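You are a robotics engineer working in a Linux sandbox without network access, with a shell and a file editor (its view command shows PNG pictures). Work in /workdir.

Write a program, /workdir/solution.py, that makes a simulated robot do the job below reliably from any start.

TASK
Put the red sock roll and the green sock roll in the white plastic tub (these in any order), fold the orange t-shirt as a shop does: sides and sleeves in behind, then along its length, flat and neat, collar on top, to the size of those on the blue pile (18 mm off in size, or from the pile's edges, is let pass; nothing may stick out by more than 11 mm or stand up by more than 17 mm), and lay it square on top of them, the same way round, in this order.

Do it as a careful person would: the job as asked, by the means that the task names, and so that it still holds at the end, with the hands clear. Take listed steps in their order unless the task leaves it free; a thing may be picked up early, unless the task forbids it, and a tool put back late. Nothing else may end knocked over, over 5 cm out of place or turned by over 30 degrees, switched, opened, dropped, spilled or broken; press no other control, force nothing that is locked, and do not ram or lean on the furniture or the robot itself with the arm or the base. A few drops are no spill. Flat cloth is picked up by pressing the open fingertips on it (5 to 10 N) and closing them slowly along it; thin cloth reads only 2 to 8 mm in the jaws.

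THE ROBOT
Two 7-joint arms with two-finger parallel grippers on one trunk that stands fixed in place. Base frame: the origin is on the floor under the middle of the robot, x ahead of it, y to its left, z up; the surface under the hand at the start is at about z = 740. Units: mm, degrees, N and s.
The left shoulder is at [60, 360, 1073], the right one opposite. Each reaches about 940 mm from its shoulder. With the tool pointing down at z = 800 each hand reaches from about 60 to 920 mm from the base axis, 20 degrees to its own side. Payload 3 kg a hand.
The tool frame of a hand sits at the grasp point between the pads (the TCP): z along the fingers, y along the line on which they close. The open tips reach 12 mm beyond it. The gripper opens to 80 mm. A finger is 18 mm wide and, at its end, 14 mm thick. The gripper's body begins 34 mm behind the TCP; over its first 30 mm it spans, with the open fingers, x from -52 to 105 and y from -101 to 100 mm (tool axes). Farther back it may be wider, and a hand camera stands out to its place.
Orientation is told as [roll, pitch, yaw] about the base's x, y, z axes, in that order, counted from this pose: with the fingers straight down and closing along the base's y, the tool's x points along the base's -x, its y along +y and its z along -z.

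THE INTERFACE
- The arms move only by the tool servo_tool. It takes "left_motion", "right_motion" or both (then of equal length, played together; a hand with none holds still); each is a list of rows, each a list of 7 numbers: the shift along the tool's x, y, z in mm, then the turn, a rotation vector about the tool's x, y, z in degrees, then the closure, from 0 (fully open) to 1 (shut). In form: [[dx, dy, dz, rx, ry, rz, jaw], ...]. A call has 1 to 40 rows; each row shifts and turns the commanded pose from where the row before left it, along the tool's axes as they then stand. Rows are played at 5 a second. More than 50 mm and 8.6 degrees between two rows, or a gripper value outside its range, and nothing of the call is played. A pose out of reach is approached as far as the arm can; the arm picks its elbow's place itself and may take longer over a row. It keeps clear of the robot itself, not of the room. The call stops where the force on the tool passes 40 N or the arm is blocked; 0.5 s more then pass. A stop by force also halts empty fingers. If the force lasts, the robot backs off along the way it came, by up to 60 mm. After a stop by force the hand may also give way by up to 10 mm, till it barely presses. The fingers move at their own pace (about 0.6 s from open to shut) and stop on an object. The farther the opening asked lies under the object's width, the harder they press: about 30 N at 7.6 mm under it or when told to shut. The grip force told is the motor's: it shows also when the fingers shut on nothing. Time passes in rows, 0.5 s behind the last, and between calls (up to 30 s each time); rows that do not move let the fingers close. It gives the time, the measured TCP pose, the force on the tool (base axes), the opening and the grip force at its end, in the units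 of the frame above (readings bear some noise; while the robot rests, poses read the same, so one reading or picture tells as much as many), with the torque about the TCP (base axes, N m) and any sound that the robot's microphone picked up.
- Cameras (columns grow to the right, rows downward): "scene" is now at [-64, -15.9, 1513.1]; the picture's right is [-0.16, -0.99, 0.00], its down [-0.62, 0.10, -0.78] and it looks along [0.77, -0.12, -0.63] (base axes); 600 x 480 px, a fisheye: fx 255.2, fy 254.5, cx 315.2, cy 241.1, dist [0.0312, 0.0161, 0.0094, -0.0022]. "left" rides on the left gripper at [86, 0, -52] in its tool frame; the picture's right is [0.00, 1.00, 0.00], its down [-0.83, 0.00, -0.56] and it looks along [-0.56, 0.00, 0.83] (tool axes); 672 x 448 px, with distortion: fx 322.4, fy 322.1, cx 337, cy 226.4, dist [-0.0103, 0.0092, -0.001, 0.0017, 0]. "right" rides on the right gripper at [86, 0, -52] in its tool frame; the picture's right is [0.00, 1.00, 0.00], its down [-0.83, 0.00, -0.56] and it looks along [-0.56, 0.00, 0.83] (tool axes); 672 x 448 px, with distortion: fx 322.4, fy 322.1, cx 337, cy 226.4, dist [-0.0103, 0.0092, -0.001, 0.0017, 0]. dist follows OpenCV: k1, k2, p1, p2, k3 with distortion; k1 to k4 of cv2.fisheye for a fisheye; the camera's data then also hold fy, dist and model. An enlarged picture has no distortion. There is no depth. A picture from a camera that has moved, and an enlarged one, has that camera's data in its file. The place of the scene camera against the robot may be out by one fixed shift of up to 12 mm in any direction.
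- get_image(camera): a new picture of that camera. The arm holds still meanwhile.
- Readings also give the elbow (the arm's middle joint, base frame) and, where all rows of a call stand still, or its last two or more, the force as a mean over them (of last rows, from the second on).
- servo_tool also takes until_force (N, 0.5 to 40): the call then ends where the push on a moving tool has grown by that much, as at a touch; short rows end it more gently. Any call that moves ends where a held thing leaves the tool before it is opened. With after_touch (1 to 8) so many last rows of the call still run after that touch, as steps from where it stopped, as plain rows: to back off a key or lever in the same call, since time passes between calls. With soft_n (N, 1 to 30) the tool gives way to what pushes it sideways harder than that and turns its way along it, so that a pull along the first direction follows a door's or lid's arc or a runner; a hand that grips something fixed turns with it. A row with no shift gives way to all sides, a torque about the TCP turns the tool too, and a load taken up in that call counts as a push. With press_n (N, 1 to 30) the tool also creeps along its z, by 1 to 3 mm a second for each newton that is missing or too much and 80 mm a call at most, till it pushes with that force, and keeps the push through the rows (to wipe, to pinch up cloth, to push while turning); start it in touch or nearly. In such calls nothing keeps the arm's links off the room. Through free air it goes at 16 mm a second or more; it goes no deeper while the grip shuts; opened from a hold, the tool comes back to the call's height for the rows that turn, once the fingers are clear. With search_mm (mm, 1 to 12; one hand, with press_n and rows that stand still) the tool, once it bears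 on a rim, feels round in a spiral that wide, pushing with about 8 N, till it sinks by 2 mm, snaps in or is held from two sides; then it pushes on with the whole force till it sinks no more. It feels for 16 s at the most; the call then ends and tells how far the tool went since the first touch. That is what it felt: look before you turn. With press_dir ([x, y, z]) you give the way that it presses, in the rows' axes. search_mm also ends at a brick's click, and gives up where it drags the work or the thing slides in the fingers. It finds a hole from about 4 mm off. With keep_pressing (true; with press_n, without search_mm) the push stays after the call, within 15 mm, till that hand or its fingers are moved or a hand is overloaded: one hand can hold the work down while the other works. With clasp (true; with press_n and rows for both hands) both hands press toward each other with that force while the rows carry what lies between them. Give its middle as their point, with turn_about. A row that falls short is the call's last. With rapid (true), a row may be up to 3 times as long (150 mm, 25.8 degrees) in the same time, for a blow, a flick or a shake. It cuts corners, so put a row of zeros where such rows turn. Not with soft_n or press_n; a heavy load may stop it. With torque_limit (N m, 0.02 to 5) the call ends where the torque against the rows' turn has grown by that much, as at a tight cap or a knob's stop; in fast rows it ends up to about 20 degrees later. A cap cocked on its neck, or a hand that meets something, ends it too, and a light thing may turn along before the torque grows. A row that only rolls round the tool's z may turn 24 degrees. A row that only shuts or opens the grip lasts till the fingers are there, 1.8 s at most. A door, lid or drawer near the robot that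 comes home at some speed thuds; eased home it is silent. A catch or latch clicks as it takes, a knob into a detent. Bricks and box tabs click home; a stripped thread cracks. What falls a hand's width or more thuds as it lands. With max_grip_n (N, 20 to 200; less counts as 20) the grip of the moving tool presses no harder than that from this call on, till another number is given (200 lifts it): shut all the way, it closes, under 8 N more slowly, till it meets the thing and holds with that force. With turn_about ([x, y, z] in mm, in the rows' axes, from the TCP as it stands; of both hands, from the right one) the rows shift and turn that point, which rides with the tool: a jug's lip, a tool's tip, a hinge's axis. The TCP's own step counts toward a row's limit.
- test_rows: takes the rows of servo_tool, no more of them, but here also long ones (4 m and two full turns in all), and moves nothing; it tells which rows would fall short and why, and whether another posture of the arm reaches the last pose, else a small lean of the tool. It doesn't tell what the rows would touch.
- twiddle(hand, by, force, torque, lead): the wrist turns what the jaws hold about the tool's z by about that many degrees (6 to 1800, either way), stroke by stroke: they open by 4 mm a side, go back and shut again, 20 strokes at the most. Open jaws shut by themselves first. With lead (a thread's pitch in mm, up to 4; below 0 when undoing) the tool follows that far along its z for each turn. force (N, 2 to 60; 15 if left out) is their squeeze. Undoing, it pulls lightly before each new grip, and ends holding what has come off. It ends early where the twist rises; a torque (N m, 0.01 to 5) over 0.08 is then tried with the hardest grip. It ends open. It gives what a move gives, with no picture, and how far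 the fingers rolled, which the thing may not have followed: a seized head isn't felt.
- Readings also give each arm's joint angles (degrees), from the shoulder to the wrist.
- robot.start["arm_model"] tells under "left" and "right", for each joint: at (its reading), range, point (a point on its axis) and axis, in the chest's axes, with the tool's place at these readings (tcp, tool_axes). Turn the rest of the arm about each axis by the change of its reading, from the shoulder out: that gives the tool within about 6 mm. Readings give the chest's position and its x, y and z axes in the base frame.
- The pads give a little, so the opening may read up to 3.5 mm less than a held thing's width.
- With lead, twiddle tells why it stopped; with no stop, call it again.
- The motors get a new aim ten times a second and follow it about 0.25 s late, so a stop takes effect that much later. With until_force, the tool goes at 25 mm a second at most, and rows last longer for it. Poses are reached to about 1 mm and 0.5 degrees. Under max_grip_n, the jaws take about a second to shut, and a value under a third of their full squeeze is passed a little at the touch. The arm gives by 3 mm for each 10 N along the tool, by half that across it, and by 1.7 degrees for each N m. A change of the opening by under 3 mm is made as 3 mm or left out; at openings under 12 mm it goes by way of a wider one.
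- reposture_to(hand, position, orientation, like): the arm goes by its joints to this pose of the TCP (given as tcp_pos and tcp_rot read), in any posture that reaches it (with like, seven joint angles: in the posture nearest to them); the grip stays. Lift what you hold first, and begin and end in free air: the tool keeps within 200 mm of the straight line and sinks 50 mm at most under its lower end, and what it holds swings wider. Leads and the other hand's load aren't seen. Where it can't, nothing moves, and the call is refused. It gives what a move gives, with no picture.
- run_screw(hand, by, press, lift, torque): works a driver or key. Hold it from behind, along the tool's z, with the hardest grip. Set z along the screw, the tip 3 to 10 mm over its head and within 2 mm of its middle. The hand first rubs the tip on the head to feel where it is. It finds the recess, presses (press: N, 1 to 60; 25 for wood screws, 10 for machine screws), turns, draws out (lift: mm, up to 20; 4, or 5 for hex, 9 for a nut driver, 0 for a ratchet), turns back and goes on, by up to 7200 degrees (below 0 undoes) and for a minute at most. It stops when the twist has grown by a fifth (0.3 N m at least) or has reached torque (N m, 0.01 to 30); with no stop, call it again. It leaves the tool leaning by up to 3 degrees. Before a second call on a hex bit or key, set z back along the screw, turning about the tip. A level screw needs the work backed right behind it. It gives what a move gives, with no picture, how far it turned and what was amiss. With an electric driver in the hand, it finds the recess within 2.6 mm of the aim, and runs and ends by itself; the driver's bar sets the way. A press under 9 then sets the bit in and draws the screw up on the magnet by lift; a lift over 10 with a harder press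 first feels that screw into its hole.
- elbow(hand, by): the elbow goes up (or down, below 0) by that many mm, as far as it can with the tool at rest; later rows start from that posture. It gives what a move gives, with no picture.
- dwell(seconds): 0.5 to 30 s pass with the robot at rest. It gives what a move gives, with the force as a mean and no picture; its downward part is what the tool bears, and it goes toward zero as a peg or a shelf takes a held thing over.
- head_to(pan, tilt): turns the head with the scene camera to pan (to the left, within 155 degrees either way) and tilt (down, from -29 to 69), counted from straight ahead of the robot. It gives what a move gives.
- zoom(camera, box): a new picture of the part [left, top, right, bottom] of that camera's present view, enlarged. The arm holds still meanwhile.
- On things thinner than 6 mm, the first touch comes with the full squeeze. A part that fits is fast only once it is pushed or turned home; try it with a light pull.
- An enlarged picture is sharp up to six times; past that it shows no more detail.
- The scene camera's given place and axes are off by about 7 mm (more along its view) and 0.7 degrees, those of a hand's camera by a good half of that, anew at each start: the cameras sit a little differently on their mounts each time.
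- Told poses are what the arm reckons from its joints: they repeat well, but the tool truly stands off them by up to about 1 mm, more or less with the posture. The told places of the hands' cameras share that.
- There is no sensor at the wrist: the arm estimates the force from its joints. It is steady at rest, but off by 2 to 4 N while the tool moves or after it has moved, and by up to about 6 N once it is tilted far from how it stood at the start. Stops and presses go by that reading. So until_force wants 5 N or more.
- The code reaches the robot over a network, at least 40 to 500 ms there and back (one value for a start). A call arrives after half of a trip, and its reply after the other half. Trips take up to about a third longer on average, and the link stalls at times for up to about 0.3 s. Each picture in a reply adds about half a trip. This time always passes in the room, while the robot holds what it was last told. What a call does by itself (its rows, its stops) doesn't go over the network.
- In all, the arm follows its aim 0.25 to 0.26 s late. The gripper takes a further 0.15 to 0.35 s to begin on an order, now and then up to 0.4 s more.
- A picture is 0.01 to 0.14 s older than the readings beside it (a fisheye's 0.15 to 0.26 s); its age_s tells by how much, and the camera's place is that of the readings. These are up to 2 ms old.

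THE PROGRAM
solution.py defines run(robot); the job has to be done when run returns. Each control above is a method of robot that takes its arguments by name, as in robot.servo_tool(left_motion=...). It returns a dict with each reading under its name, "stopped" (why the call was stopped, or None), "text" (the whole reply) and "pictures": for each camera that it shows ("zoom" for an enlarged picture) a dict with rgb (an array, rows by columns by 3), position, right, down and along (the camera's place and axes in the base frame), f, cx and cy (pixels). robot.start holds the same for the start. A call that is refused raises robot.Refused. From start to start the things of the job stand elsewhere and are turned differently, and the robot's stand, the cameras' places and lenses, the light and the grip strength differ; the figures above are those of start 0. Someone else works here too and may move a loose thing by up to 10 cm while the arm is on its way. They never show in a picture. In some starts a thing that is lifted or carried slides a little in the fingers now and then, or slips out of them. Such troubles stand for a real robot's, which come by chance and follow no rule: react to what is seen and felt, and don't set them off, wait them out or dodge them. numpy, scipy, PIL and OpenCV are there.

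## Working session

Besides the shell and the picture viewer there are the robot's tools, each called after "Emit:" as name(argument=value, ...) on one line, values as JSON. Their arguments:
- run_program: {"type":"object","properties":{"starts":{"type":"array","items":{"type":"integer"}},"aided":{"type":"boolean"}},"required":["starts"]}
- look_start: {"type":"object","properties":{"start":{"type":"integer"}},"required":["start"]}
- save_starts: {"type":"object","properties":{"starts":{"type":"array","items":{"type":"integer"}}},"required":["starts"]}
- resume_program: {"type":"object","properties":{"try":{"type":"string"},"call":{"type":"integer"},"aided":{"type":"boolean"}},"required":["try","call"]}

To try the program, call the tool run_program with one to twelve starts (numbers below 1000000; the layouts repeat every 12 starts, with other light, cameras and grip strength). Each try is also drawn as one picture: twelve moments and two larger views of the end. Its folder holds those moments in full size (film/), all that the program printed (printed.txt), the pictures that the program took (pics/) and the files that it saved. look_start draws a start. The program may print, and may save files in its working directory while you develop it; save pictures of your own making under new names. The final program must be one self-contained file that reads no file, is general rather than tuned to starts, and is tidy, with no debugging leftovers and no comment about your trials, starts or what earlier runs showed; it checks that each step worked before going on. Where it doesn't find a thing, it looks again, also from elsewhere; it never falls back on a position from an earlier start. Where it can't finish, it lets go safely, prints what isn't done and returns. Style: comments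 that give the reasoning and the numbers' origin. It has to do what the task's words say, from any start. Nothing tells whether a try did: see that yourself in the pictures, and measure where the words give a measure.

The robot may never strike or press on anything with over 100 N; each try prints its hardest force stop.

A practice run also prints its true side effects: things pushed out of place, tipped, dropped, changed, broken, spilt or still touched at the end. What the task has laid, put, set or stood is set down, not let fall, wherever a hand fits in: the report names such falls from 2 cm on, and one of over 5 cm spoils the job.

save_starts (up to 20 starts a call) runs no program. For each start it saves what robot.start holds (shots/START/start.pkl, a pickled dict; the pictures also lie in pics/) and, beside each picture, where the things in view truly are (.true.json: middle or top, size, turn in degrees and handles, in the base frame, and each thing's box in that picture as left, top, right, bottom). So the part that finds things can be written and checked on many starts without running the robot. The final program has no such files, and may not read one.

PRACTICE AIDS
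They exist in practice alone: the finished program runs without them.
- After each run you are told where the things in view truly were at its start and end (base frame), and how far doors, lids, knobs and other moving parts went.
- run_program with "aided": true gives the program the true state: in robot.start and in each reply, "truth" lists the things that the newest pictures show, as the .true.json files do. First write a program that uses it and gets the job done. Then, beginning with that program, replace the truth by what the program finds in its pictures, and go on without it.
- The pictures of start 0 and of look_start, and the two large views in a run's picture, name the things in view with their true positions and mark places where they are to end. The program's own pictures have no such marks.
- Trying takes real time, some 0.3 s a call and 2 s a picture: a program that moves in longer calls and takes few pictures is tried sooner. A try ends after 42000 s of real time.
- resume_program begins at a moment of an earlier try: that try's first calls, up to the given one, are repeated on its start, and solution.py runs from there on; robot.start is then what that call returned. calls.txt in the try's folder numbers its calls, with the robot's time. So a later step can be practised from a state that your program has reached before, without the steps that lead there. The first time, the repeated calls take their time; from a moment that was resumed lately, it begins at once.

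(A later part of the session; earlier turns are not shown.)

Emit:
run_program(starts=[0,1,2,3,4,5,6,7,8,9,10,11], aided=true)

```text
start 0: the program ran to its end; ended at 162 s after 83 calls; force stops 0; side effects: none; picture: runs/018_start0/film.png
truly, at the start (base frame, mm): red sock roll middle [627.0, -194.0, 762.0], turned -79.0 degrees; tub top [941.0, -318.0, 744.0], turned -84.0 degrees; green sock roll middle [760.0, -197.0, 762.0], turned -99.0 degrees; orange t-shirt middle [735.0, 362.0, 769.0], its own corners (two of the hem, then the upper outer ends) [[723.0, 277.0, 746.0], [768.0, 355.0, 758.0], [633.0, 356.0, 745.0], [806.0, 336.0, 745.0]], the middle of its top edge [659.0, 440.0, 747.0], 19% lying open; folded blue t-shirt middle [698.0, -389.0, 771.0], turned -75.0 degrees; grey laundry basket middle [733.0, 370.0, 770.0], turned -99.0 degrees; folded blue t-shirt middle [705.0, -393.0, 750.0], turned -77.0 degrees
truly, at the end (base frame, mm): red sock roll middle [706.0, -158.0, 762.0], turned -109.0 degrees; tub top [941.0, -318.0, 744.0], turned -84.0 degrees; green sock roll middle [760.0, -197.0, 762.0], turned -101.0 degrees; orange t-shirt middle [735.0, 362.0, 769.0], its own corners (two of the hem, then the upper outer ends) [[723.0, 277.0, 746.0], [768.0, 355.0, 758.0], [633.0, 356.0, 745.0], [806.0, 336.0, 745.0]], the middle of its top edge [659.0, 440.0, 747.0], 19% lying open; folded blue t-shirt middle [698.0, -389.0, 771.0], turned -75.0 degrees; white plastic tub middle [941.0, -318.0, 762.0], turned -84.0 degrees; folded blue t-shirt middle [705.0, -393.0, 750.0], turned -77.0 degrees; grey laundry basket middle [733.0, 370.0, 770.0], turned -99.0 degrees

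start 1: the program ran to its end; ended at 218 s after 95 calls; force stops 1, the hardest at 40 N; side effects: none; picture: runs/018_start1/film.png
truly, at the start (base frame, mm): red sock roll middle [669.0, -173.0, 762.0], turned -75.0 degrees; tub top [917.0, -275.0, 744.0], turned -90.0 degrees; green sock roll middle [767.0, -191.0, 762.0], turned -98.0 degrees; orange t-shirt middle [742.0, 318.0, 769.0], its own corners (two of the hem, then the upper outer ends) [[737.0, 233.0, 746.0], [774.0, 314.0, 758.0], [641.0, 304.0, 745.0], [814.0, 297.0, 745.0]], the middle of its top edge [660.0, 390.0, 747.0], 19% lying open; folded blue t-shirt middle [685.0, -374.0, 771.0], turned -83.0 degrees; grey laundry basket middle [739.0, 326.0, 770.0], turned -94.0 degrees; folded blue t-shirt middle [692.0, -378.0, 750.0], turned -86.0 degrees
truly, at the end (base frame, mm): red sock roll middle [906.0, -238.0, 766.0], turned 1.0 degrees; tub top [916.0, -276.0, 744.0], turned -90.0 degrees; green sock roll middle [906.0, -311.0, 766.0], turned 1.0 degrees; orange t-shirt middle [759.0, 101.0, 748.0], its own corners (two of the hem, then the upper outer ends) [[836.0, 337.0, 744.0], [744.0, 127.0, 742.0], [506.0, 14.0, 722.0], [731.0, 33.0, 754.0]], the middle of its top edge [758.0, -108.0, 742.0], 59% lying open; folded blue t-shirt middle [684.0, -417.0, 771.0], turned -80.0 degrees; folded blue t-shirt middle [691.0, -418.0, 750.0], turned -82.0 degrees

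start 2: the program ran to its end; ended at 364 s after 140 calls; force stops 0; side effects: wa pile was pushed out of place; picture: runs/018_start2/film.png
truly, at the start (base frame, mm): red sock roll middle [624.0, -332.0, 762.0], turned -104.0 degrees; tub top [936.0, -455.0, 744.0], turned -86.0 degrees; green sock roll middle [750.0, -349.0, 762.0], turned -94.0 degrees; orange t-shirt middle [712.0, 191.0, 769.0], its own corners (two of the hem, then the upper outer ends) [[716.0, 105.0, 746.0], [744.0, 190.0, 758.0], [613.0, 165.0, 745.0], [785.0, 178.0, 745.0]], the middle of its top edge [622.0, 253.0, 747.0], 19% lying open; grey laundry basket middle [708.0, 198.0, 770.0], turned -88.0 degrees; folded blue t-shirt middle [683.0, -526.0, 771.0], turned -97.0 degrees; folded blue t-shirt middle [689.0, -532.0, 750.0], turned -100.0 degrees
truly, at the end (base frame, mm): orange t-shirt middle [663.0, 248.0, 756.0], its own corners (two of the hem, then the upper outer ends) [[633.0, 383.0, 766.0], [685.0, 365.0, 758.0], [594.0, 279.0, 770.0], [667.0, 197.0, 745.0]], the middle of its top edge [649.0, 316.0, 779.0], 24% lying open; folded blue t-shirt middle [670.0, -107.0, 771.0], turned 2.0 degrees; folded blue t-shirt middle [672.0, -103.0, 750.0], turned 0.0 degrees; grey laundry basket middle [1048.0, 220.0, 770.0], turned -90.0 degrees

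start 3: the program ran to its end; ended at 346 s after 131 calls; force stops 0; side effects: wa tee is still touched; picture: runs/018_start3/film.png
truly, at the start (base frame, mm): red sock roll middle [621.0, -221.0, 762.0], turned -62.0 degrees; tub top [927.0, -335.0, 744.0], turned -83.0 degrees; green sock roll middle [744.0, -229.0, 762.0], turned -93.0 degrees; orange t-shirt middle [711.0, 285.0, 769.0], its own corners (two of the hem, then the upper outer ends) [[713.0, 199.0, 746.0], [744.0, 283.0, 758.0], [612.0, 262.0, 745.0], [785.0, 270.0, 745.0]], the middle of its top edge [624.0, 350.0, 747.0], 19% lying open; grey laundry basket middle [708.0, 292.0, 770.0], turned -90.0 degrees; folded blue t-shirt middle [693.0, -427.0, 771.0], turned -89.0 degrees; folded blue t-shirt middle [699.0, -432.0, 750.0], turned -92.0 degrees
truly, at the end (base frame, mm): red sock roll middle [923.0, -371.0, 766.0], turned 7.0 degrees; tub top [926.0, -334.0, 744.0], turned -83.0 degrees; green sock roll middle [912.0, -299.0, 766.0], turned 7.0 degrees; orange t-shirt middle [660.0, 109.0, 749.0], its own corners (two of the hem, then the upper outer ends) [[647.0, 358.0, 756.0], [709.0, 354.0, 745.0], [594.0, -30.0, 751.0], [665.0, -2.0, 763.0]], the middle of its top edge [652.0, -105.0, 742.0], 47% lying open; white plastic tub middle [926.0, -334.0, 762.0], turned -83.0 degrees; folded blue t-shirt middle [693.0, -427.0, 771.0], turned -89.0 degrees; folded blue t-shirt middle [699.0, -432.0, 750.0], turned -92.0 degrees

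start 4: the program ran to its end; ended at 358 s after 146 calls; force stops 1, the hardest at 40 N; side effects: wa pile was pushed out of place; picture: runs/018_start4/film.png
truly, at the start (base frame, mm): red sock roll middle [613.0, -292.0, 762.0], turned -109.0 degrees; tub top [947.0, -403.0, 744.0], turned -96.0 degrees; green sock roll middle [747.0, -297.0, 762.0], turned -94.0 degrees; orange t-shirt middle [723.0, 261.0, 769.0], its own corners (two of the hem, then the upper outer ends) [[707.0, 177.0, 746.0], [755.0, 253.0, 758.0], [621.0, 259.0, 745.0], [792.0, 232.0, 745.0]], the middle of its top edge [650.0, 342.0, 747.0], 19% lying open; folded blue t-shirt middle [678.0, -482.0, 771.0], turned -95.0 degrees; folded blue t-shirt middle [684.0, -488.0, 750.0], turned -98.0 degrees; grey laundry basket middle [721.0, 269.0, 770.0], turned -101.0 degrees
truly, at the end (base frame, mm): red sock roll middle [939.0, -368.0, 766.0], turned -7.0 degrees; tub top [947.0, -405.0, 744.0], turned -96.0 degrees; green sock roll middle [933.0, -439.0, 766.0], turned -6.0 degrees; orange t-shirt middle [668.0, 260.0, 756.0], its own corners (two of the hem, then the upper outer ends) [[621.0, 390.0, 787.0], [679.0, 383.0, 758.0], [604.0, 289.0, 757.0], [668.0, 205.0, 745.0]], the middle of its top edge [653.0, 317.0, 778.0], 24% lying open; folded blue t-shirt middle [690.0, -102.0, 771.0], turned 5.0 degrees; folded blue t-shirt middle [691.0, -103.0, 750.0], turned 2.0 degrees; grey laundry basket middle [1049.0, 260.0, 770.0], turned -90.0 degrees

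start 5: the program ran to its end; ended at 340 s after 139 calls; force stops 0; side effects: wa pile was pushed out of place; picture: runs/018_start5/film.png
truly, at the start (base frame, mm): red sock roll middle [625.0, -230.0, 762.0], turned -109.0 degrees; tub top [920.0, -368.0, 744.0], turned -102.0 degrees; green sock roll middle [771.0, -240.0, 762.0], turned -78.0 degrees; orange t-shirt middle [737.0, 255.0, 769.0], its own corners (two of the hem, then the upper outer ends) [[726.0, 170.0, 746.0], [769.0, 248.0, 758.0], [635.0, 247.0, 745.0], [807.0, 229.0, 745.0]], the middle of its top edge [660.0, 332.0, 747.0], 19% lying open; grey laundry basket middle [734.0, 263.0, 770.0], turned -98.0 degrees; folded blue t-shirt middle [683.0, -414.0, 771.0], turned -87.0 degrees; folded blue t-shirt middle [690.0, -419.0, 750.0], turned -90.0 degrees
truly, at the end (base frame, mm): red sock roll middle [915.0, -329.0, 766.0], turned -12.0 degrees; orange t-shirt middle [661.0, 276.0, 757.0], its own corners (two of the hem, then the upper outer ends) [[582.0, 407.0, 744.0], [723.0, 405.0, 747.0], [599.0, 296.0, 763.0], [662.0, 215.0, 745.0]], the middle of its top edge [644.0, 365.0, 746.0], 27% lying open; folded blue t-shirt middle [704.0, -73.0, 771.0], turned 11.0 degrees; folded blue t-shirt middle [704.0, -72.0, 750.0], turned 9.0 degrees; grey laundry basket middle [1048.0, 253.0, 770.0], turned -90.0 degrees

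start 6: the program ran to its end; ended at 405 s after 148 calls; force stops 0; side effects: wa pile was pushed out of place; picture: runs/018_start6/film.png
truly, at the start (base frame, mm): red sock roll middle [637.0, -39.0, 762.0], turned -91.0 degrees; tub top [935.0, -177.0, 744.0], turned -83.0 degrees; green sock roll middle [760.0, -32.0, 762.0], turned -113.0 degrees; orange t-shirt middle [716.0, 459.0, 769.0], its own corners (two of the hem, then the upper outer ends) [[712.0, 373.0, 746.0], [749.0, 455.0, 758.0], [615.0, 442.0, 745.0], [788.0, 439.0, 745.0]], the middle of its top edge [633.0, 529.0, 747.0], 19% lying open; folded blue t-shirt middle [699.0, -215.0, 771.0], turned -89.0 degrees; folded blue t-shirt middle [705.0, -220.0, 750.0], turned -91.0 degrees; grey laundry basket middle [713.0, 466.0, 770.0], turned -93.0 degrees
truly, at the end (base frame, mm): red sock roll middle [925.0, -140.0, 766.0], turned 4.0 degrees; tub top [935.0, -176.0, 744.0], turned -83.0 degrees; green sock roll middle [938.0, -213.0, 766.0], turned 4.0 degrees; orange t-shirt middle [661.0, 264.0, 754.0], its own corners (two of the hem, then the upper outer ends) [[643.0, 396.0, 769.0], [680.0, 394.0, 747.0], [596.0, 288.0, 758.0], [656.0, 224.0, 749.0]], the middle of its top edge [650.0, 337.0, 781.0], 24% lying open; folded blue t-shirt middle [674.0, -83.0, 771.0], turned 3.0 degrees; folded blue t-shirt middle [676.0, -79.0, 750.0], turned 1.0 degrees; white plastic tub middle [935.0, -176.0, 762.0], turned -83.0 degrees

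start 7: the program ran to its end; ended at 369 s after 149 calls; force stops 0; side effects: wa pile was pushed out of place; picture: runs/018_start7/film.png
truly, at the start (base frame, mm): red sock roll middle [656.0, -175.0, 762.0], turned -72.0 degrees; tub top [940.0, -283.0, 744.0], turned -90.0 degrees; green sock roll middle [746.0, -181.0, 762.0], turned -96.0 degrees; orange t-shirt middle [736.0, 309.0, 769.0], its own corners (two of the hem, then the upper outer ends) [[728.0, 224.0, 746.0], [769.0, 304.0, 758.0], [635.0, 298.0, 745.0], [808.0, 286.0, 745.0]], the middle of its top edge [657.0, 384.0, 747.0], 19% lying open; grey laundry basket middle [734.0, 317.0, 770.0], turned -96.0 degrees; folded blue t-shirt middle [698.0, -394.0, 771.0], turned -82.0 degrees; folded blue t-shirt middle [705.0, -399.0, 750.0], turned -85.0 degrees
truly, at the end (base frame, mm): red sock roll middle [932.0, -245.0, 766.0], turned -3.0 degrees; tub top [940.0, -284.0, 744.0], turned -89.0 degrees; green sock roll middle [930.0, -318.0, 766.0], turned 1.0 degrees; orange t-shirt middle [656.0, 249.0, 754.0], its own corners (two of the hem, then the upper outer ends) [[613.0, 389.0, 766.0], [670.0, 381.0, 748.0], [585.0, 266.0, 767.0], [659.0, 209.0, 746.0]], the middle of its top edge [634.0, 341.0, 764.0], 25% lying open; folded blue t-shirt middle [672.0, -95.0, 771.0], turned 7.0 degrees; folded blue t-shirt middle [671.0, -97.0, 750.0], turned 2.0 degrees; grey laundry basket middle [1048.0, 312.0, 770.0], turned -90.0 degrees

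start 8: the program ran to its end; ended at 336 s after 142 calls; force stops 0; side effects: wa pile was pushed out of place; picture: runs/018_start8/film.png
truly, at the start (base frame, mm): red sock roll middle [635.0, -121.0, 762.0], turned -111.0 degrees; tub top [943.0, -264.0, 744.0], turned -96.0 degrees; green sock roll middle [737.0, -150.0, 762.0], turned -106.0 degrees; orange t-shirt middle [738.0, 391.0, 769.0], its own corners (two of the hem, then the upper outer ends) [[744.0, 305.0, 746.0], [771.0, 391.0, 758.0], [640.0, 363.0, 745.0], [813.0, 379.0, 745.0]], the middle of its top edge [648.0, 452.0, 747.0], 19% lying open; folded blue t-shirt middle [699.0, -315.0, 771.0], turned -89.0 degrees; folded blue t-shirt middle [705.0, -320.0, 750.0], turned -91.0 degrees; grey laundry basket middle [735.0, 398.0, 770.0], turned -87.0 degrees
truly, at the end (base frame, mm): red sock roll middle [939.0, -228.0, 766.0], turned -6.0 degrees; tub top [943.0, -265.0, 744.0], turned -95.0 degrees; green sock roll middle [930.0, -298.0, 766.0], turned -5.0 degrees; orange t-shirt middle [659.0, 250.0, 755.0], its own corners (two of the hem, then the upper outer ends) [[606.0, 387.0, 765.0], [679.0, 366.0, 754.0], [613.0, 288.0, 776.0], [592.0, 188.0, 750.0]], the middle of its top edge [647.0, 324.0, 772.0], 24% lying open; folded blue t-shirt middle [658.0, -98.0, 771.0], turned 0.0 degrees; folded blue t-shirt middle [661.0, -95.0, 750.0], turned -3.0 degrees; grey laundry basket middle [1049.0, 401.0, 770.0], turned -90.0 degrees

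start 9: the program ran to its end; ended at 372 s after 138 calls; force stops 1, the hardest at 40 N; side effects: wa pile was pushed out of place; picture: runs/018_start9/film.png
truly, at the start (base frame, mm): red sock roll middle [640.0, -228.0, 762.0], turned -105.0 degrees; tub top [937.0, -328.0, 744.0], turned -93.0 degrees; green sock roll middle [754.0, -268.0, 762.0], turned -98.0 degrees; orange t-shirt middle [724.0, 301.0, 769.0], its own corners (two of the hem, then the upper outer ends) [[732.0, 216.0, 746.0], [756.0, 302.0, 758.0], [626.0, 271.0, 745.0], [798.0, 292.0, 745.0]], the middle of its top edge [631.0, 360.0, 747.0], 19% lying open; grey laundry basket middle [720.0, 309.0, 770.0], turned -85.0 degrees; folded blue t-shirt middle [698.0, -431.0, 771.0], turned -88.0 degrees; folded blue t-shirt middle [705.0, -437.0, 750.0], turned -90.0 degrees
truly, at the end (base frame, mm): red sock roll middle [930.0, -291.0, 766.0], turned -4.0 degrees; tub top [936.0, -330.0, 744.0], turned -92.0 degrees; orange t-shirt middle [661.0, 250.0, 755.0], its own corners (two of the hem, then the upper outer ends) [[606.0, 384.0, 762.0], [680.0, 378.0, 751.0], [599.0, 276.0, 769.0], [660.0, 192.0, 745.0]], the middle of its top edge [640.0, 328.0, 780.0], 23% lying open; folded blue t-shirt middle [651.0, -99.0, 771.0], turned 2.0 degrees; folded blue t-shirt middle [655.0, -96.0, 750.0], turned -1.0 degrees; grey laundry basket middle [1048.0, 316.0, 770.0], turned -90.0 degrees

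start 10: the program ran to its end; ended at 187 s after 90 calls; force stops 0; side effects: none; picture: runs/018_start10/film.png
truly, at the start (base frame, mm): red sock roll middle [655.0, -141.0, 762.0], turned -112.0 degrees; tub top [909.0, -249.0, 744.0], turned -92.0 degrees; green sock roll middle [777.0, -132.0, 762.0], turned -106.0 degrees; orange t-shirt middle [724.0, 407.0, 769.0], its own corners (two of the hem, then the upper outer ends) [[737.0, 322.0, 746.0], [756.0, 410.0, 758.0], [628.0, 370.0, 745.0], [799.0, 402.0, 745.0]], the middle of its top edge [628.0, 458.0, 747.0], 19% lying open; grey laundry basket middle [719.0, 414.0, 770.0], turned -81.0 degrees
truly, at the end (base frame, mm): red sock roll middle [899.0, -219.0, 767.0], turned -2.0 degrees; tub top [908.0, -247.0, 744.0], turned -93.0 degrees; green sock roll middle [823.0, -67.0, 762.0], turned -110.0 degrees; orange t-shirt middle [724.0, 407.0, 769.0], its own corners (two of the hem, then the upper outer ends) [[737.0, 322.0, 746.0], [756.0, 410.0, 758.0], [628.0, 370.0, 745.0], [799.0, 402.0, 745.0]], the middle of its top edge [628.0, 458.0, 747.0], 19% lying open; folded blue t-shirt middle [677.0, -334.0, 771.0], turned -90.0 degrees; white plastic tub middle [908.0, -247.0, 762.0], turned -93.0 degrees; folded blue t-shirt middle [683.0, -340.0, 750.0], turned -93.0 degrees; grey laundry basket middle [719.0, 414.0, 770.0], turned -81.0 degrees

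start 11: the program ran to its end; ended at 311 s after 113 calls; force stops 1, the hardest at 40 N; side effects: none; picture: runs/018_start11/film.png
truly, at the start (base frame, mm): red sock roll middle [615.0, -332.0, 762.0], turned -116.0 degrees; tub top [941.0, -440.0, 744.0], turned -83.0 degrees; green sock roll middle [757.0, -322.0, 762.0], turned -107.0 degrees; orange t-shirt middle [723.0, 219.0, 769.0], its own corners (two of the hem, then the upper outer ends) [[718.0, 133.0, 746.0], [755.0, 215.0, 758.0], [622.0, 203.0, 745.0], [795.0, 199.0, 745.0]], the middle of its top edge [640.0, 290.0, 747.0], 19% lying open; grey laundry basket middle [720.0, 227.0, 770.0], turned -94.0 degrees; folded blue t-shirt middle [681.0, -510.0, 771.0], turned -89.0 degrees; folded blue t-shirt middle [688.0, -515.0, 750.0], turned -91.0 degrees
truly, at the end (base frame, mm): red sock roll middle [938.0, -476.0, 766.0], turned 5.0 degrees; tub top [940.0, -436.0, 744.0], turned -84.0 degrees; green sock roll middle [925.0, -395.0, 766.0], turned 7.0 degrees; orange t-shirt middle [660.0, 109.0, 748.0], its own corners (two of the hem, then the upper outer ends) [[642.0, 365.0, 752.0], [672.0, 352.0, 747.0], [592.0, -24.0, 752.0], [669.0, -15.0, 761.0]], the middle of its top edge [650.0, -107.0, 742.0], 46% lying open; white plastic tub middle [940.0, -436.0, 762.0], turned -84.0 degrees; folded blue t-shirt middle [681.0, -510.0, 771.0], turned -89.0 degrees; folded blue t-shirt middle [688.0, -515.0, 750.0], turned -91.0 degrees; grey laundry basket middle [1049.0, 225.0, 770.0], turned -90.0 degrees
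```

```bash
cd /workdir && ls && wc -l src/*.py && ls runs | tail -30
```

```text
__pycache__
build.sh
colstat.py
dev.py
ed.py
fake.py
kin.py
layouts.py
mkstate.py
mont.py
packet.py
pics
planview.py
pv9.py
runs
shots
show.py
sim
solution.py
src
src_v1
src_v2
src_v3
src_v4
src_v5
src_v6
stage.py
start0
t1.py
t_e.py
t_edges.py
t_face.py
t_face2.py
t_fail.py
t_fake7.py
t_find.py
t_fit.py
t_hang.py
t_probe.py
t_reach.py
t_sock.py
t_tub.py
t_wood.py
view
    76 src/a_head.py
   174 src/b_arms.py
   117 src/base0.py
   234 src/c_vision.py
   166 src/d_cell.py
   106 src/e_socks.py
   127 src/f_outline.py
    99 src/g_cloth.py
   192 src/h_open.py
   160 src/i_fold.py
    64 src/spy.py
     1 src/starts.py
     3 src/state.py
    16 src/x1.py
    49 src/x10.py
    47 src/x11.py
    23 src/x12.py
    37 src/x13.py
    19 src/x2.py
    36 src/x3.py
    58 src/x4.py
    32 src/x5.py
    43 src/x6.py
    45 src/x7.py
    47 src/x8.py
    74 src/x9.py
  2045 total
013_start5
013_start6
013_start7
013_start8
013_start9
014_start0
015_start2
016_start0
016_start1
016_start11
016_start2
016_start3
016_start6
016_start8
017_start0
017_start1
017_start2
017_start3
018_start0
018_start1
018_start10
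018_start11
018_start2
018_start3
018_start4
018_start5
018_start6
018_start7
018_start8
018_start9
```

```bash
cd /workdir && for s in 0 1 2 3 4 5 6 7 8 9 10 11; do echo "=== $s"; grep -E "TROUBLE" runs/018_start$s/log.txt | cut -c1-300; done
```

```text
=== 0
TROUBLE the sock rolls are not both in the tub
=== 1
TROUBLE the shirt does not lie open
=== 2
TROUBLE a move was cut short: stopped in row 4 (left hand): the arm was blocked (arm near the other arm); the commanded pose is now the measured one
=== 3
TROUBLE a move with the shirt was cut short: stopped in row 1 (left hand): the arm was blocked (forearm on the other arm); the commanded pose is now the measured one
=== 4
TROUBLE a move was cut short: out of reach
=== 5
TROUBLE the right hand cannot reach [767. 201. 782.]
=== 6
TROUBLE a move was cut short: stopped in row 4 (left hand): the arm was blocked (arm near the other arm); the commanded pose is now the measured one
=== 7
TROUBLE a move was cut short: out of reach
=== 8
TROUBLE a move was cut short: out of reach
=== 9
TROUBLE a move was cut short: out of reach
=== 10
TROUBLE the sock rolls are not both in the tub
=== 11
TROUBLE a move was cut short: out of reach
```

```bash
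cd /workdir && cat src/a_head.py src/b_arms.py src/c_vision.py
```

```text
"""Put two sock rolls in the tub, fold the orange t-shirt and lay it on the blue pile."""
import cv2
import numpy as np
from scipy.ndimage import binary_fill_holes, map_coordinates
from scipy.optimize import least_squares
from scipy.spatial.transform import Rotation

HANDS = ("left", "right")
OTHER = {"left": "right", "right": "left"}
SIDE = {"left": 1.0, "right": -1.0}           # sign of the arm's side along the base's y

TABLE = 740.0                                 # height of the top, from the robot's description
TIPS = 12.0                                   # the finger tips reach this far beyond the TCP
SHUT = 0.0                                    # jaw openings are given in mm throughout
OPEN = 80.0


class Trouble(Exception):
    """A step did not work and there is no safe way to go on with it."""


class Lost(Exception):
    """The shirt is out of reach for good."""


def unit(v):
    v = np.asarray(v, float)
    return v / (np.linalg.norm(v) + 1e-9)


def heading(degrees):
    return np.array([np.cos(np.radians(degrees)), np.sin(np.radians(degrees))])


def bearing(v):
    return float(np.degrees(np.arctan2(v[1], v[0])))


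def across(v):
    """The flat vector a quarter turn to the left of v."""
    return np.array([-v[1], v[0]], float)


def wrap(degrees, period=360.0):
    return (degrees + period / 2) % period - period / 2


class Box:
    """An upright box on the table: middle, bearing of its length, length, width, top height."""

    def __init__(self, middle, turn, length, width, top):
        self.middle, self.turn = np.asarray(middle, float), turn
        self.length, self.width, self.top = length, width, top

    def moved(self, middle, turn):
        return Box(middle, turn, self.length, self.width, self.top)

    def turned_like(self, turn):
        """The same box, with the side that points nearest to that bearing counted as its length."""
        quarters = round((turn - self.turn) / 90)
        sides = (self.width, self.length) if quarters % 2 else (self.length, self.width)
        return Box(self.middle, self.turn + 90 * quarters, *sides, self.top)

    def local(self, points):
        d = np.asarray(points, float)[..., :2] - self.middle
        return d @ heading(self.turn), d @ across(heading(self.turn))

    def gap(self, points):
        """Flat distance of points from the box, below zero inside it."""
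        a, b = self.local(points)
        a, b = np.abs(a) - self.length / 2, np.abs(b) - self.width / 2
        return np.hypot(np.maximum(a, 0), np.maximum(b, 0)) + np.minimum(np.maximum(a, b), 0)

    def corners(self):
        a, b = heading(self.turn) * self.length / 2, across(heading(self.turn)) * self.width / 2
        return self.middle + np.array([a + b, a - b, -a - b, -a + b])


# ---------------------------------------------------------------- arms
# A pose is [x, y, z, yaw, lean x, lean y, opening]. The place is that between the finger tips.
# The fingers point down, are turned by yaw about the vertical, and their tips are then swung by
# the lean (degrees) toward that flat direction. Unlike a rotation matrix this keeps count of
# which way round the wrist is wound. The camera is on the side opposite to heading(yaw).

DOWN = np.diag([-1.0, 1.0, -1.0])             # tool axes with the fingers down and yaw 0
ROW_SHIFT, ROW_TURN = 47.0, 8.3               # just under the limits of a row, 50 mm and 8.6 degrees
# From the arm model: the wrist centre lies 219 mm behind the tips and 88 mm to the side, and is
# 719 mm from the shoulder with the elbow straight. The margin keeps the elbow a little bent.
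WRIST_BACK, WRIST_ASIDE, WRIST_REACH = 219.0, 88.0, 706.0


def shoulder(hand):
    return np.array([60.0, 360.0 * SIDE[hand], 1073.0])


def pose(xy, z, yaw=0.0, opening=OPEN, lean=(0.0, 0.0)):
    return np.array([xy[0], xy[1], z, yaw, lean[0], lean[1], opening], float)


def changed(p, xy=None, z=None, yaw=None, opening=None, lean=None):
    """A copy of pose p with the named parts replaced."""
    return pose(p[:2] if xy is None else xy, p[2] if z is None else z, p[3] if yaw is None else yaw,
                p[6] if opening is None else opening, p[4:6] if lean is None else lean)


def swing(lean):
    return Rotation.from_rotvec([lean[1], -lean[0], 0.0], degrees=True).as_matrix()


def tool_axes(p):
    return swing(p[4:6]) @ Rotation.from_euler("z", p[3], degrees=True).as_matrix() @ DOWN


def tcp(p):
    return p[:3] - TIPS * tool_axes(p)[:, 2]


def wrist_distance(hand, p):
    along = tool_axes(p)[:, 2]
    out = p[:3] - WRIST_BACK * along - shoulder(hand)
    return np.linalg.norm(out - WRIST_ASIDE * unit(out - (out @ along) * along))


def reachable(hand, p, front=0.0):
    """Pose p, leaned away from the shoulder as the arm's length needs.

    It is raised if the gripper's body would then touch the table, which begins at x = front.
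    """
    away = unit(p[:2] - shoulder(hand)[:2])
    for extra in range(71):
        q = changed(p, lean=p[4:6] + extra * away)
        if wrist_distance(hand, q) <= WRIST_REACH:
            body = body_points(q)
            return changed(q, z=q[2] + TABLE + 4 - body[body[:, 0] > front - 25, 2].min(initial=TABLE + 4))
    raise Trouble("the %s hand cannot reach %s" % (hand, np.round(p[:3])))


def yaw_fits(hand, xy, yaw):
    """The last joint turns 209 degrees one way and 119 the other, counted from the arm's plane."""
    turn = (yaw - bearing(np.asarray(xy) - shoulder(hand)[:2])) * SIDE[hand]
    return -197.0 < turn < 107.0


# The underside of the gripper's body and of its camera, in the tool's axes.
BODY = np.array([(x, y, -34.0) for x in (-34, 0, 34) for y in np.linspace(-101, 101, 9)]
                + [(-52, y, -50.0) for y in (-40, 0, 40)]
                + [(x, y, -34.0) for x in (65, 85, 105) for y in (-25, 0, 25)])


def body_points(p):
    return tcp(p) + BODY @ tool_axes(p).T


def clearance(p, boxes):
    """Least distance of the hand, but for its tips, from the table and from the boxes on it."""
    fingers = [(x, s * (p[6] / 2 + d), z) for x in (-10, 10) for s in (-1, 1) for d, z in ((16, 0.0), (32, -22.0))]
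    points = tcp(p) + np.vstack([BODY, fingers]) @ tool_axes(p).T
    least = points[:, 2].min() - TABLE
    for box in boxes:
        least = min(least, np.maximum(box.gap(points), points[:, 2] - box.top).min())
    return least


class Arms:
    """Moves both hands through poses given in the base frame."""

    def __init__(self, robot):
        self.robot = robot
        self.now = robot.start
        self.front = 0.0                      # x of the table's front edge, once it is known
        self.yaw = {h: 0.0 for h in HANDS}
        self.opening = {h: min(self.width(h), OPEN) for h in HANDS}

    def width(self, hand):
        return self.now[hand + "_width"]

    def force(self, hand):
        return np.array(self.now[hand + "_ft_force"], float)

    def holds(self, hand):
        """Cloth reads 2 to 8 mm in shut jaws, empty ones read 0."""
        return self.opening[hand] == SHUT and self.width(hand) > 0.8

    def at(self, hand):
        """The measured pose, with the opening last asked for."""
        axes = Rotation.from_euler("xyz", self.now[hand + "_tcp_rot"], degrees=True).as_matrix() @ DOWN
        lean = unit(axes[:2, 2]) * np.degrees(np.arccos(np.clip(-axes[2, 2], -1, 1)))
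        yaw = bearing((swing(lean).T @ axes @ DOWN)[:2, 0])
        yaw = self.yaw[hand] + wrap(yaw - self.yaw[hand])
        return np.array([*(self.now[hand + "_tcp_pos"] + TIPS * axes[:, 2]), yaw, *lean, self.opening[hand]])

    def _rows(self, hand, poses):
        rows, last = [], self.at(hand)
        for p in poses:
            axes = tool_axes(last)
            turn = Rotation.from_matrix(axes.T @ tool_axes(p)).as_rotvec(degrees=True)
            rows.append([float(v) for v in (*(axes.T @ (tcp(p) - tcp(last))), *turn, np.clip(1 - p[6] / OPEN, 0, 1))])
            last = p
        return rows

    def _leg(self, begin, end, rows, speed):
        """Equal steps for all hands from one set of poses to the next, each within a row's limits."""
        for hand in begin:
            rows = max(rows, int(np.ceil(np.linalg.norm(end[hand][:3] - begin[hand][:3]) / speed)))
        while True:
            steps = {}
            for hand in begin:
                line = [begin[hand] + (end[hand] - begin[hand]) * k / rows for k in range(rows + 1)]
                steps[hand] = [line[0]] + [reachable(hand, p, self.front) for p in line[1:]]
            turn = max(np.degrees(Rotation.from_matrix(tool_axes(p).T @ tool_axes(q)).magnitude())
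                       for s in steps.values() for p, q in zip(s, s[1:]))
            wound = max(abs(end[h][3] - begin[h][3]) / rows for h in begin)
            if max(turn, wound) <= ROW_TURN or rows > 60:
                return {hand: s[1:] for hand, s in steps.items()}
            rows += 1

    def go(self, *legs, **options):
        """Play legs, each {hand: pose} with an optional "speed" (mm a row) or least number of "rows".

        A hand that a leg does not name stays where it is. Returns False if a call was cut short.
        """
        hands = [h for h in HANDS if any(h in leg for leg in legs)]
        path = {h: [] for h in hands}
        last = {h: self.at(h) for h in hands}
        for leg in legs:
            end = {h: leg.get(h, last[h]) for h in hands}
            steps = self._leg(last, end, leg.get("rows", 1), leg.get("speed", ROW_SHIFT))
            for hand in hands:
                path[hand] += steps[hand]
                last[hand] = steps[hand][-1]
        for k in range(0, len(path[hands[0]]), 40):
            part = {h: path[h][k:k + 40] for h in hands}
            self.now = self.robot.servo_tool(**{h + "_motion": self._rows(h, part[h]) for h in hands}, **options)
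            off = {h: np.linalg.norm([tcp(p) - self.now[h + "_tcp_pos"] for p in part[h]], axis=1) for h in hands}
            cut = bool(self.now["stopped"]) or "out of reach" in self.now["text"]
            reached = int(np.argmin(sum(off.values()))) if cut else -1
            for hand in hands:
                self.yaw[hand], self.opening[hand] = part[hand][reached][3], round(part[hand][reached][6], 3)
            if cut:
                return False
        return True

    def must(self, *legs, **options):
        if not self.go(*legs, **options):
            raise Trouble("a move was cut short: %s" % (self.now["stopped"] or "out of reach"))

    def raise_elbows(self):
        """The elbows drift from move to move. At their highest they leave the most room between the arms."""
        for hand in HANDS:
            self.now = self.robot.elbow(hand=hand, by=200)


# ---------------------------------------------------------------- seeing
# Pictures are redrawn as plans: views from straight above of a level plane, GRID mm to a pixel,
# with the far side up and the robot's left on the left.

GRID = 1.5
PLAN_X = 1270.0 - GRID * np.arange(560)
PLAN_Y = 750.0 - GRID * np.arange(1060)


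def project(picture, points):
    """Column and row at which points of the base frame appear in a picture."""
    d = np.asarray(points, float) - picture["position"]
    depth = np.maximum(d @ picture["along"], 1e-6)
    x, y = d @ picture["right"] / depth, d @ picture["down"] / depth
    if picture.get("model") == "fisheye":
        r = np.hypot(x, y) + 1e-9
        t, k = np.arctan(r), picture["dist"]
        s = t * (1 + k[0] * t ** 2 + k[1] * t ** 4 + k[2] * t ** 6 + k[3] * t ** 8) / r
        x, y = x * s, y * s
    elif "dist" in picture:
        k1, k2, p1, p2, k3 = picture["dist"]
        r2 = np.minimum(x * x + y * y, 4.0)
        s = 1 + k1 * r2 + k2 * r2 ** 2 + k3 * r2 ** 3
        x, y = (x * s + 2 * p1 * x * y + p2 * (r2 + 2 * x * x), y * s + p1 * (r2 + 2 * y * y) + 2 * p2 * x * y)
    return picture["cx"] + picture["f"] * x, picture["cy"] + picture.get("fy", picture["f"]) * y


def to_base(rows, columns):
    return np.stack([PLAN_X[0] - GRID * np.asarray(rows), PLAN_Y[0] - GRID * np.asarray(columns)], -1)


def to_plan(points):
    """Column and row in a plan of flat points."""
    points = np.asarray(points, float)
    return np.stack([(PLAN_Y[0] - points[..., 1]) / GRID, (PLAN_X[0] - points[..., 0]) / GRID], -1)


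def plan(picture, z, layer):
    """A layer (an array the size of the picture) redrawn on the level plane at height z."""
    grid = np.stack(np.broadcast_arrays(PLAN_X[:, None], PLAN_Y[None, :], z), -1).astype(np.float32)
    u, v = project(picture, grid)
    return cv2.remap(layer, u.astype(np.float32), v.astype(np.float32), cv2.INTER_LINEAR)


def unhidden(picture):
    """Pixels of a hand camera that its own open fingers, low on both sides, cannot cover."""
    v, u = np.indices(picture["rgb"].shape[:2])
    down, aside = (v - picture["cy"]) / picture["f"], np.abs(u - picture["cx"]) / picture["f"]
    return (down < 0.245) | (aside < 0.32) | (aside > 0.4 + down)


def tints(picture):
    """Log red/green, log blue/green and log brightness, each less that of the wooden top.

    Ratios do not change in a shadow, and taking the wood's off removes the camera's colour cast.
    """
    logs = np.log(cv2.GaussianBlur(picture["rgb"], (0, 0), 0.7).astype(np.float32) + 3)
    t = np.dstack([logs[..., 0] - logs[..., 1], logs[..., 2] - logs[..., 1], logs[..., 1]])
    # The wood is sought among the pixels that show the plane of the top within the arms' reach.
    # Under all casts its ratios lie near 0.22 and -0.33, so the search starts there.
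    u, v = project(picture, np.mgrid[560:1100:6, -450:350:6, TABLE:TABLE + 1].reshape(3, -1).T)
    seen = (u >= 0) & (u < t.shape[1]) & (v >= 0) & (v < t.shape[0])
    some, wood = t[v[seen].astype(int), u[seen].astype(int)], np.array([0.22, -0.33, 4.8])
    for spread in (0.13, 0.09, 0.06):
        near = (np.abs(some[:, :2] - wood[:2]).max(1) < spread) & (some[:, 2] > 4.0)
        if near.sum() > 50:
            wood = np.median(some[near], axis=0)
    return t - wood.astype(np.float32)


def coloured(picture, colour):
    """Mask of a colour. The bounds lie about half way between its tints and the wood's (0, 0)."""
    red, blue, light = np.moveaxis(tints(picture), -1, 0)
    if colour == "orange":                    # tints about (0.16, -0.41)
        mask = (red - blue > 0.27) & (blue < -0.14) & (red > -0.02) & (red < 0.45) & (light > -2.0)
    elif colour == "red":                     # (0.73, 0.23)
        mask = (red > 0.42) & (light > -1.8)
    elif colour == "green":                   # (-0.66, -0.15)
        mask = (red < -0.3) & (blue < 0.12) & (red + blue < -0.35) & (light > -1.8)
    elif colour == "blue":                    # (-0.48, 0.6), against grey as well
        mask = (blue - red > 0.72) & (blue > 0.35)
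    elif colour == "wood":
        mask = (np.abs(red) < 0.13) & (np.abs(blue) < 0.14) & (light > -1.0)
    else:                                     # white or grey, (-0.2, 0.25)
        mask = (blue - red > 0.2) & (blue - red < 0.72) & (blue > 0.08) & (light > -1.6)
    return mask.astype(np.float32)


def patches(mask, least):
    """The connected patches of a plan mask with at least that area (mm2), largest first."""
    count, labels, stats, _ = cv2.connectedComponentsWithStats(mask.astype(np.uint8), connectivity=4)
    order = sorted(range(1, count), key=lambda k: -stats[k, cv2.CC_STAT_AREA])
    return [labels == k for k in order if stats[k, cv2.CC_STAT_AREA] * GRID ** 2 >= least]


def points_of(mask):
    return to_base(*np.nonzero(mask))


def opened(mask, size):
    disc = cv2.getStructuringElement(cv2.MORPH_ELLIPSE, (size, size))
    return cv2.morphologyEx(mask.astype(np.uint8), cv2.MORPH_OPEN, disc) > 0


def box_round(points, top):
    middle, (a, b), turn = cv2.minAreaRect(points.astype(np.float32))
    return Box(middle, wrap(turn if a >= b else turn + 90, 180), max(a, b) + GRID, min(a, b) + GRID, top)


# Colour, the lowest and highest level of its outline, its top, its rough length and width, and by
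# what share these may be off. A roll is oval, so its width depends on how it lies.
THINGS = {
    "red sock roll": ("red", 754.0, 770.0, 785.0, 66.0, 42.0, 0.4),
    "green sock roll": ("green", 754.0, 770.0, 785.0, 66.0, 42.0, 0.4),
    "tub": ("grey", 750.0, 785.0, 785.0, 182.0, 129.0, 0.25),
    "basket": ("grey", 750.0, 800.0, 800.0, 310.0, 234.0, 0.15),
    "pile": ("blue", 750.0, 776.0, 781.0, 226.0, 205.0, 0.25),
    "full pile": ("blue", 750.0, 790.0, 781.0, 240.0, 214.0, 0.45),
}
# What lies in or on a thing belongs to its footprint.
CONTENTS = {"basket": ("orange",), "tub": ("red", "green"), "full pile": ("orange",)}


def find_box(picture, name, left_edge=np.inf):
    """The footprint of a thing that is wholly in view, or None.

    Redrawn at its top's height, a thing's sides smear toward the camera; redrawn at its foot's,
    away from it. What both plans share is the footprint. Past the table's left edge lies the room,
    which is as grey as the basket.
    """
    colour, low, high, top, length, width, leeway = THINGS[name]
    mask, clear = coloured(picture, colour), unhidden(picture).astype(np.float32)
    for content in CONTENTS.get(name, ()):
        mask = np.maximum(mask, cv2.dilate(coloured(picture, content), np.ones((5, 5))))
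    shared = (plan(picture, low, mask * clear) > 0.5) & (plan(picture, high, mask * clear) > 0.5) & (PLAN_Y < left_edge)
    unseen = np.minimum(plan(picture, low, clear), plan(picture, high, clear)) < 0.5
    unseen = cv2.dilate(unseen.astype(np.uint8), np.ones((5, 5))) > 0
    for patch in patches(opened(binary_fill_holes(shared), 19 if name == "basket" else 3), 0.45 * length * width):
        box = box_round(points_of(patch), top)
        # A thing that touches the edge of the view may be cut off, so its size must fit closely.
        allowed = 0.06 if (patch & unseen).any() else leeway
        if max(abs(box.length / length - 1), abs(box.width / width - 1)) < allowed:
            return box
    return None


def table_edges(picture):
    """The least x and the greatest y of the top, as far as the picture shows it."""
    top = points_of(patches(opened(plan(picture, TABLE, coloured(picture, "wood")) > 0.5, 7), 0.0)[0])
    return np.percentile(top[:, 0], 0.3) - GRID, np.percentile(top[:, 1], 99.85) + GRID


def remounted(picture, error):
    """The picture's camera data corrected by a mount error (shift in mm, turn in degrees; tool axes)."""
    tool = picture["tool"]
    turn = tool @ Rotation.from_rotvec(error[3:], degrees=True).as_matrix() @ tool.T
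    return dict(picture, position=picture["position"] + tool @ error[:3],
                **{axis: turn @ picture[axis] for axis in ("right", "down", "along")})


def wood_grain(picture):
    """The grain of the bare top in the plan, and where it can be trusted."""
    t = tints(picture)
    bare = (np.abs(t[..., :2]).max(-1) < 0.16) & unhidden(picture)
    bare = cv2.morphologyEx(bare.astype(np.uint8), cv2.MORPH_CLOSE, np.ones((3, 3)))
    light = plan(picture, TABLE, np.ascontiguousarray(t[..., 2]))
    trusted = cv2.erode((plan(picture, TABLE, bare.astype(np.float32)) > 0.9).astype(np.uint8), np.ones((13, 13)))
    return (cv2.GaussianBlur(light, (0, 0), 0.8) - cv2.GaussianBlur(light, (0, 0), 4.0)) * trusted, trusted


def grain_matches(first, second, half=22, search=18):
    """Pairs of flat points that show the same spot of grain in two plans, with how sharply they fit."""
    (grain, trusted), (other, also) = first, second
    share = cv2.blur((trusted & also).astype(np.float32), (2 * half + 1, 2 * half + 1))
    edge, pairs = half + search, []
    for i in range(edge, share.shape[0] - edge, half):
        for j in range(edge, share.shape[1] - edge, half):
            if share[i, j] < 0.9:
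                continue
            score = cv2.matchTemplate(other[i - edge:i + edge + 1, j - edge:j + edge + 1],
                                      grain[i - half:i + half + 1, j - half:j + half + 1], cv2.TM_CCORR_NORMED)
            r, c = np.unravel_index(np.argmax(score), score.shape)
            if score[r, c] < 0.4 or min(r, c) == 0 or max(r, c) == 2 * search:
                continue
            # A parabola through the peak gives its place between pixels and its sharpness.
            before, after = np.array([score[r - 1, c], score[r, c - 1]]), np.array([score[r + 1, c], score[r, c + 1]])
            bend = 2 * score[r, c] - before - after + 1e-6
            shift = np.array([r, c]) - search + (after - before) / (2 * bend)
            pairs.append((to_base(i, j), to_base(i + shift[0], j + shift[1]), np.sqrt(bend)))
    return pairs


def mount_errors(pictures):
    """Each hand camera's error on its mount, from views of the top with the wrists turned differently.

    The told places are off by about 4 mm and 0.4 degrees, which is over 10 mm on the table. The
    true mounts are those with which all views put each spot of grain in the same place.
    """
    part = {"left": slice(0, 6), "right": slice(6, 12)}
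    likely = np.tile([4.0] * 3 + [0.4] * 3, 2)
    errors = np.zeros(12)
    for search in (18, 5):
        views = [remounted(p, errors[part[p["hand"]]]) for p in pictures]
        grains = [wood_grain(v) for v in views]
        links = []
        for a in range(len(views)):
            for b in range(a):
                pairs = grain_matches(grains[a], grains[b], search=search)
                if pairs:
                    here, there, weight = map(np.array, zip(*pairs))
                    rays = [(np.c_[flat, np.full(len(flat), TABLE)] - views[k]["position"]) @ camera_axes(views[k])
                            for k, flat in ((a, here), (b, there))]
                    links.append((a, b, *rays, weight))
        if not links:
            break

        def misfit(trial):
            cameras = [remounted(p, trial[part[p["hand"]]]) for p in pictures]
            rest = [(on_table(cameras[a], ra) - on_table(cameras[b], rb)) * w * 3 for a, b, ra, rb, w in links]
            return np.concatenate([r.ravel() for r in rest] + [trial / likely])

        errors = least_squares(misfit, errors, loss="cauchy" if search < 10 else "soft_l1", x_scale=likely).x
    return {hand: errors[part[hand]] for hand in HANDS}


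def camera_axes(picture):
    return np.stack([picture["right"], picture["down"], picture["along"]], 1)


def on_table(picture, rays):
    rays = rays @ camera_axes(picture).T
    return picture["position"][:2] + rays[:, :2] * ((TABLE - picture["position"][2]) / rays[:, 2:])
```

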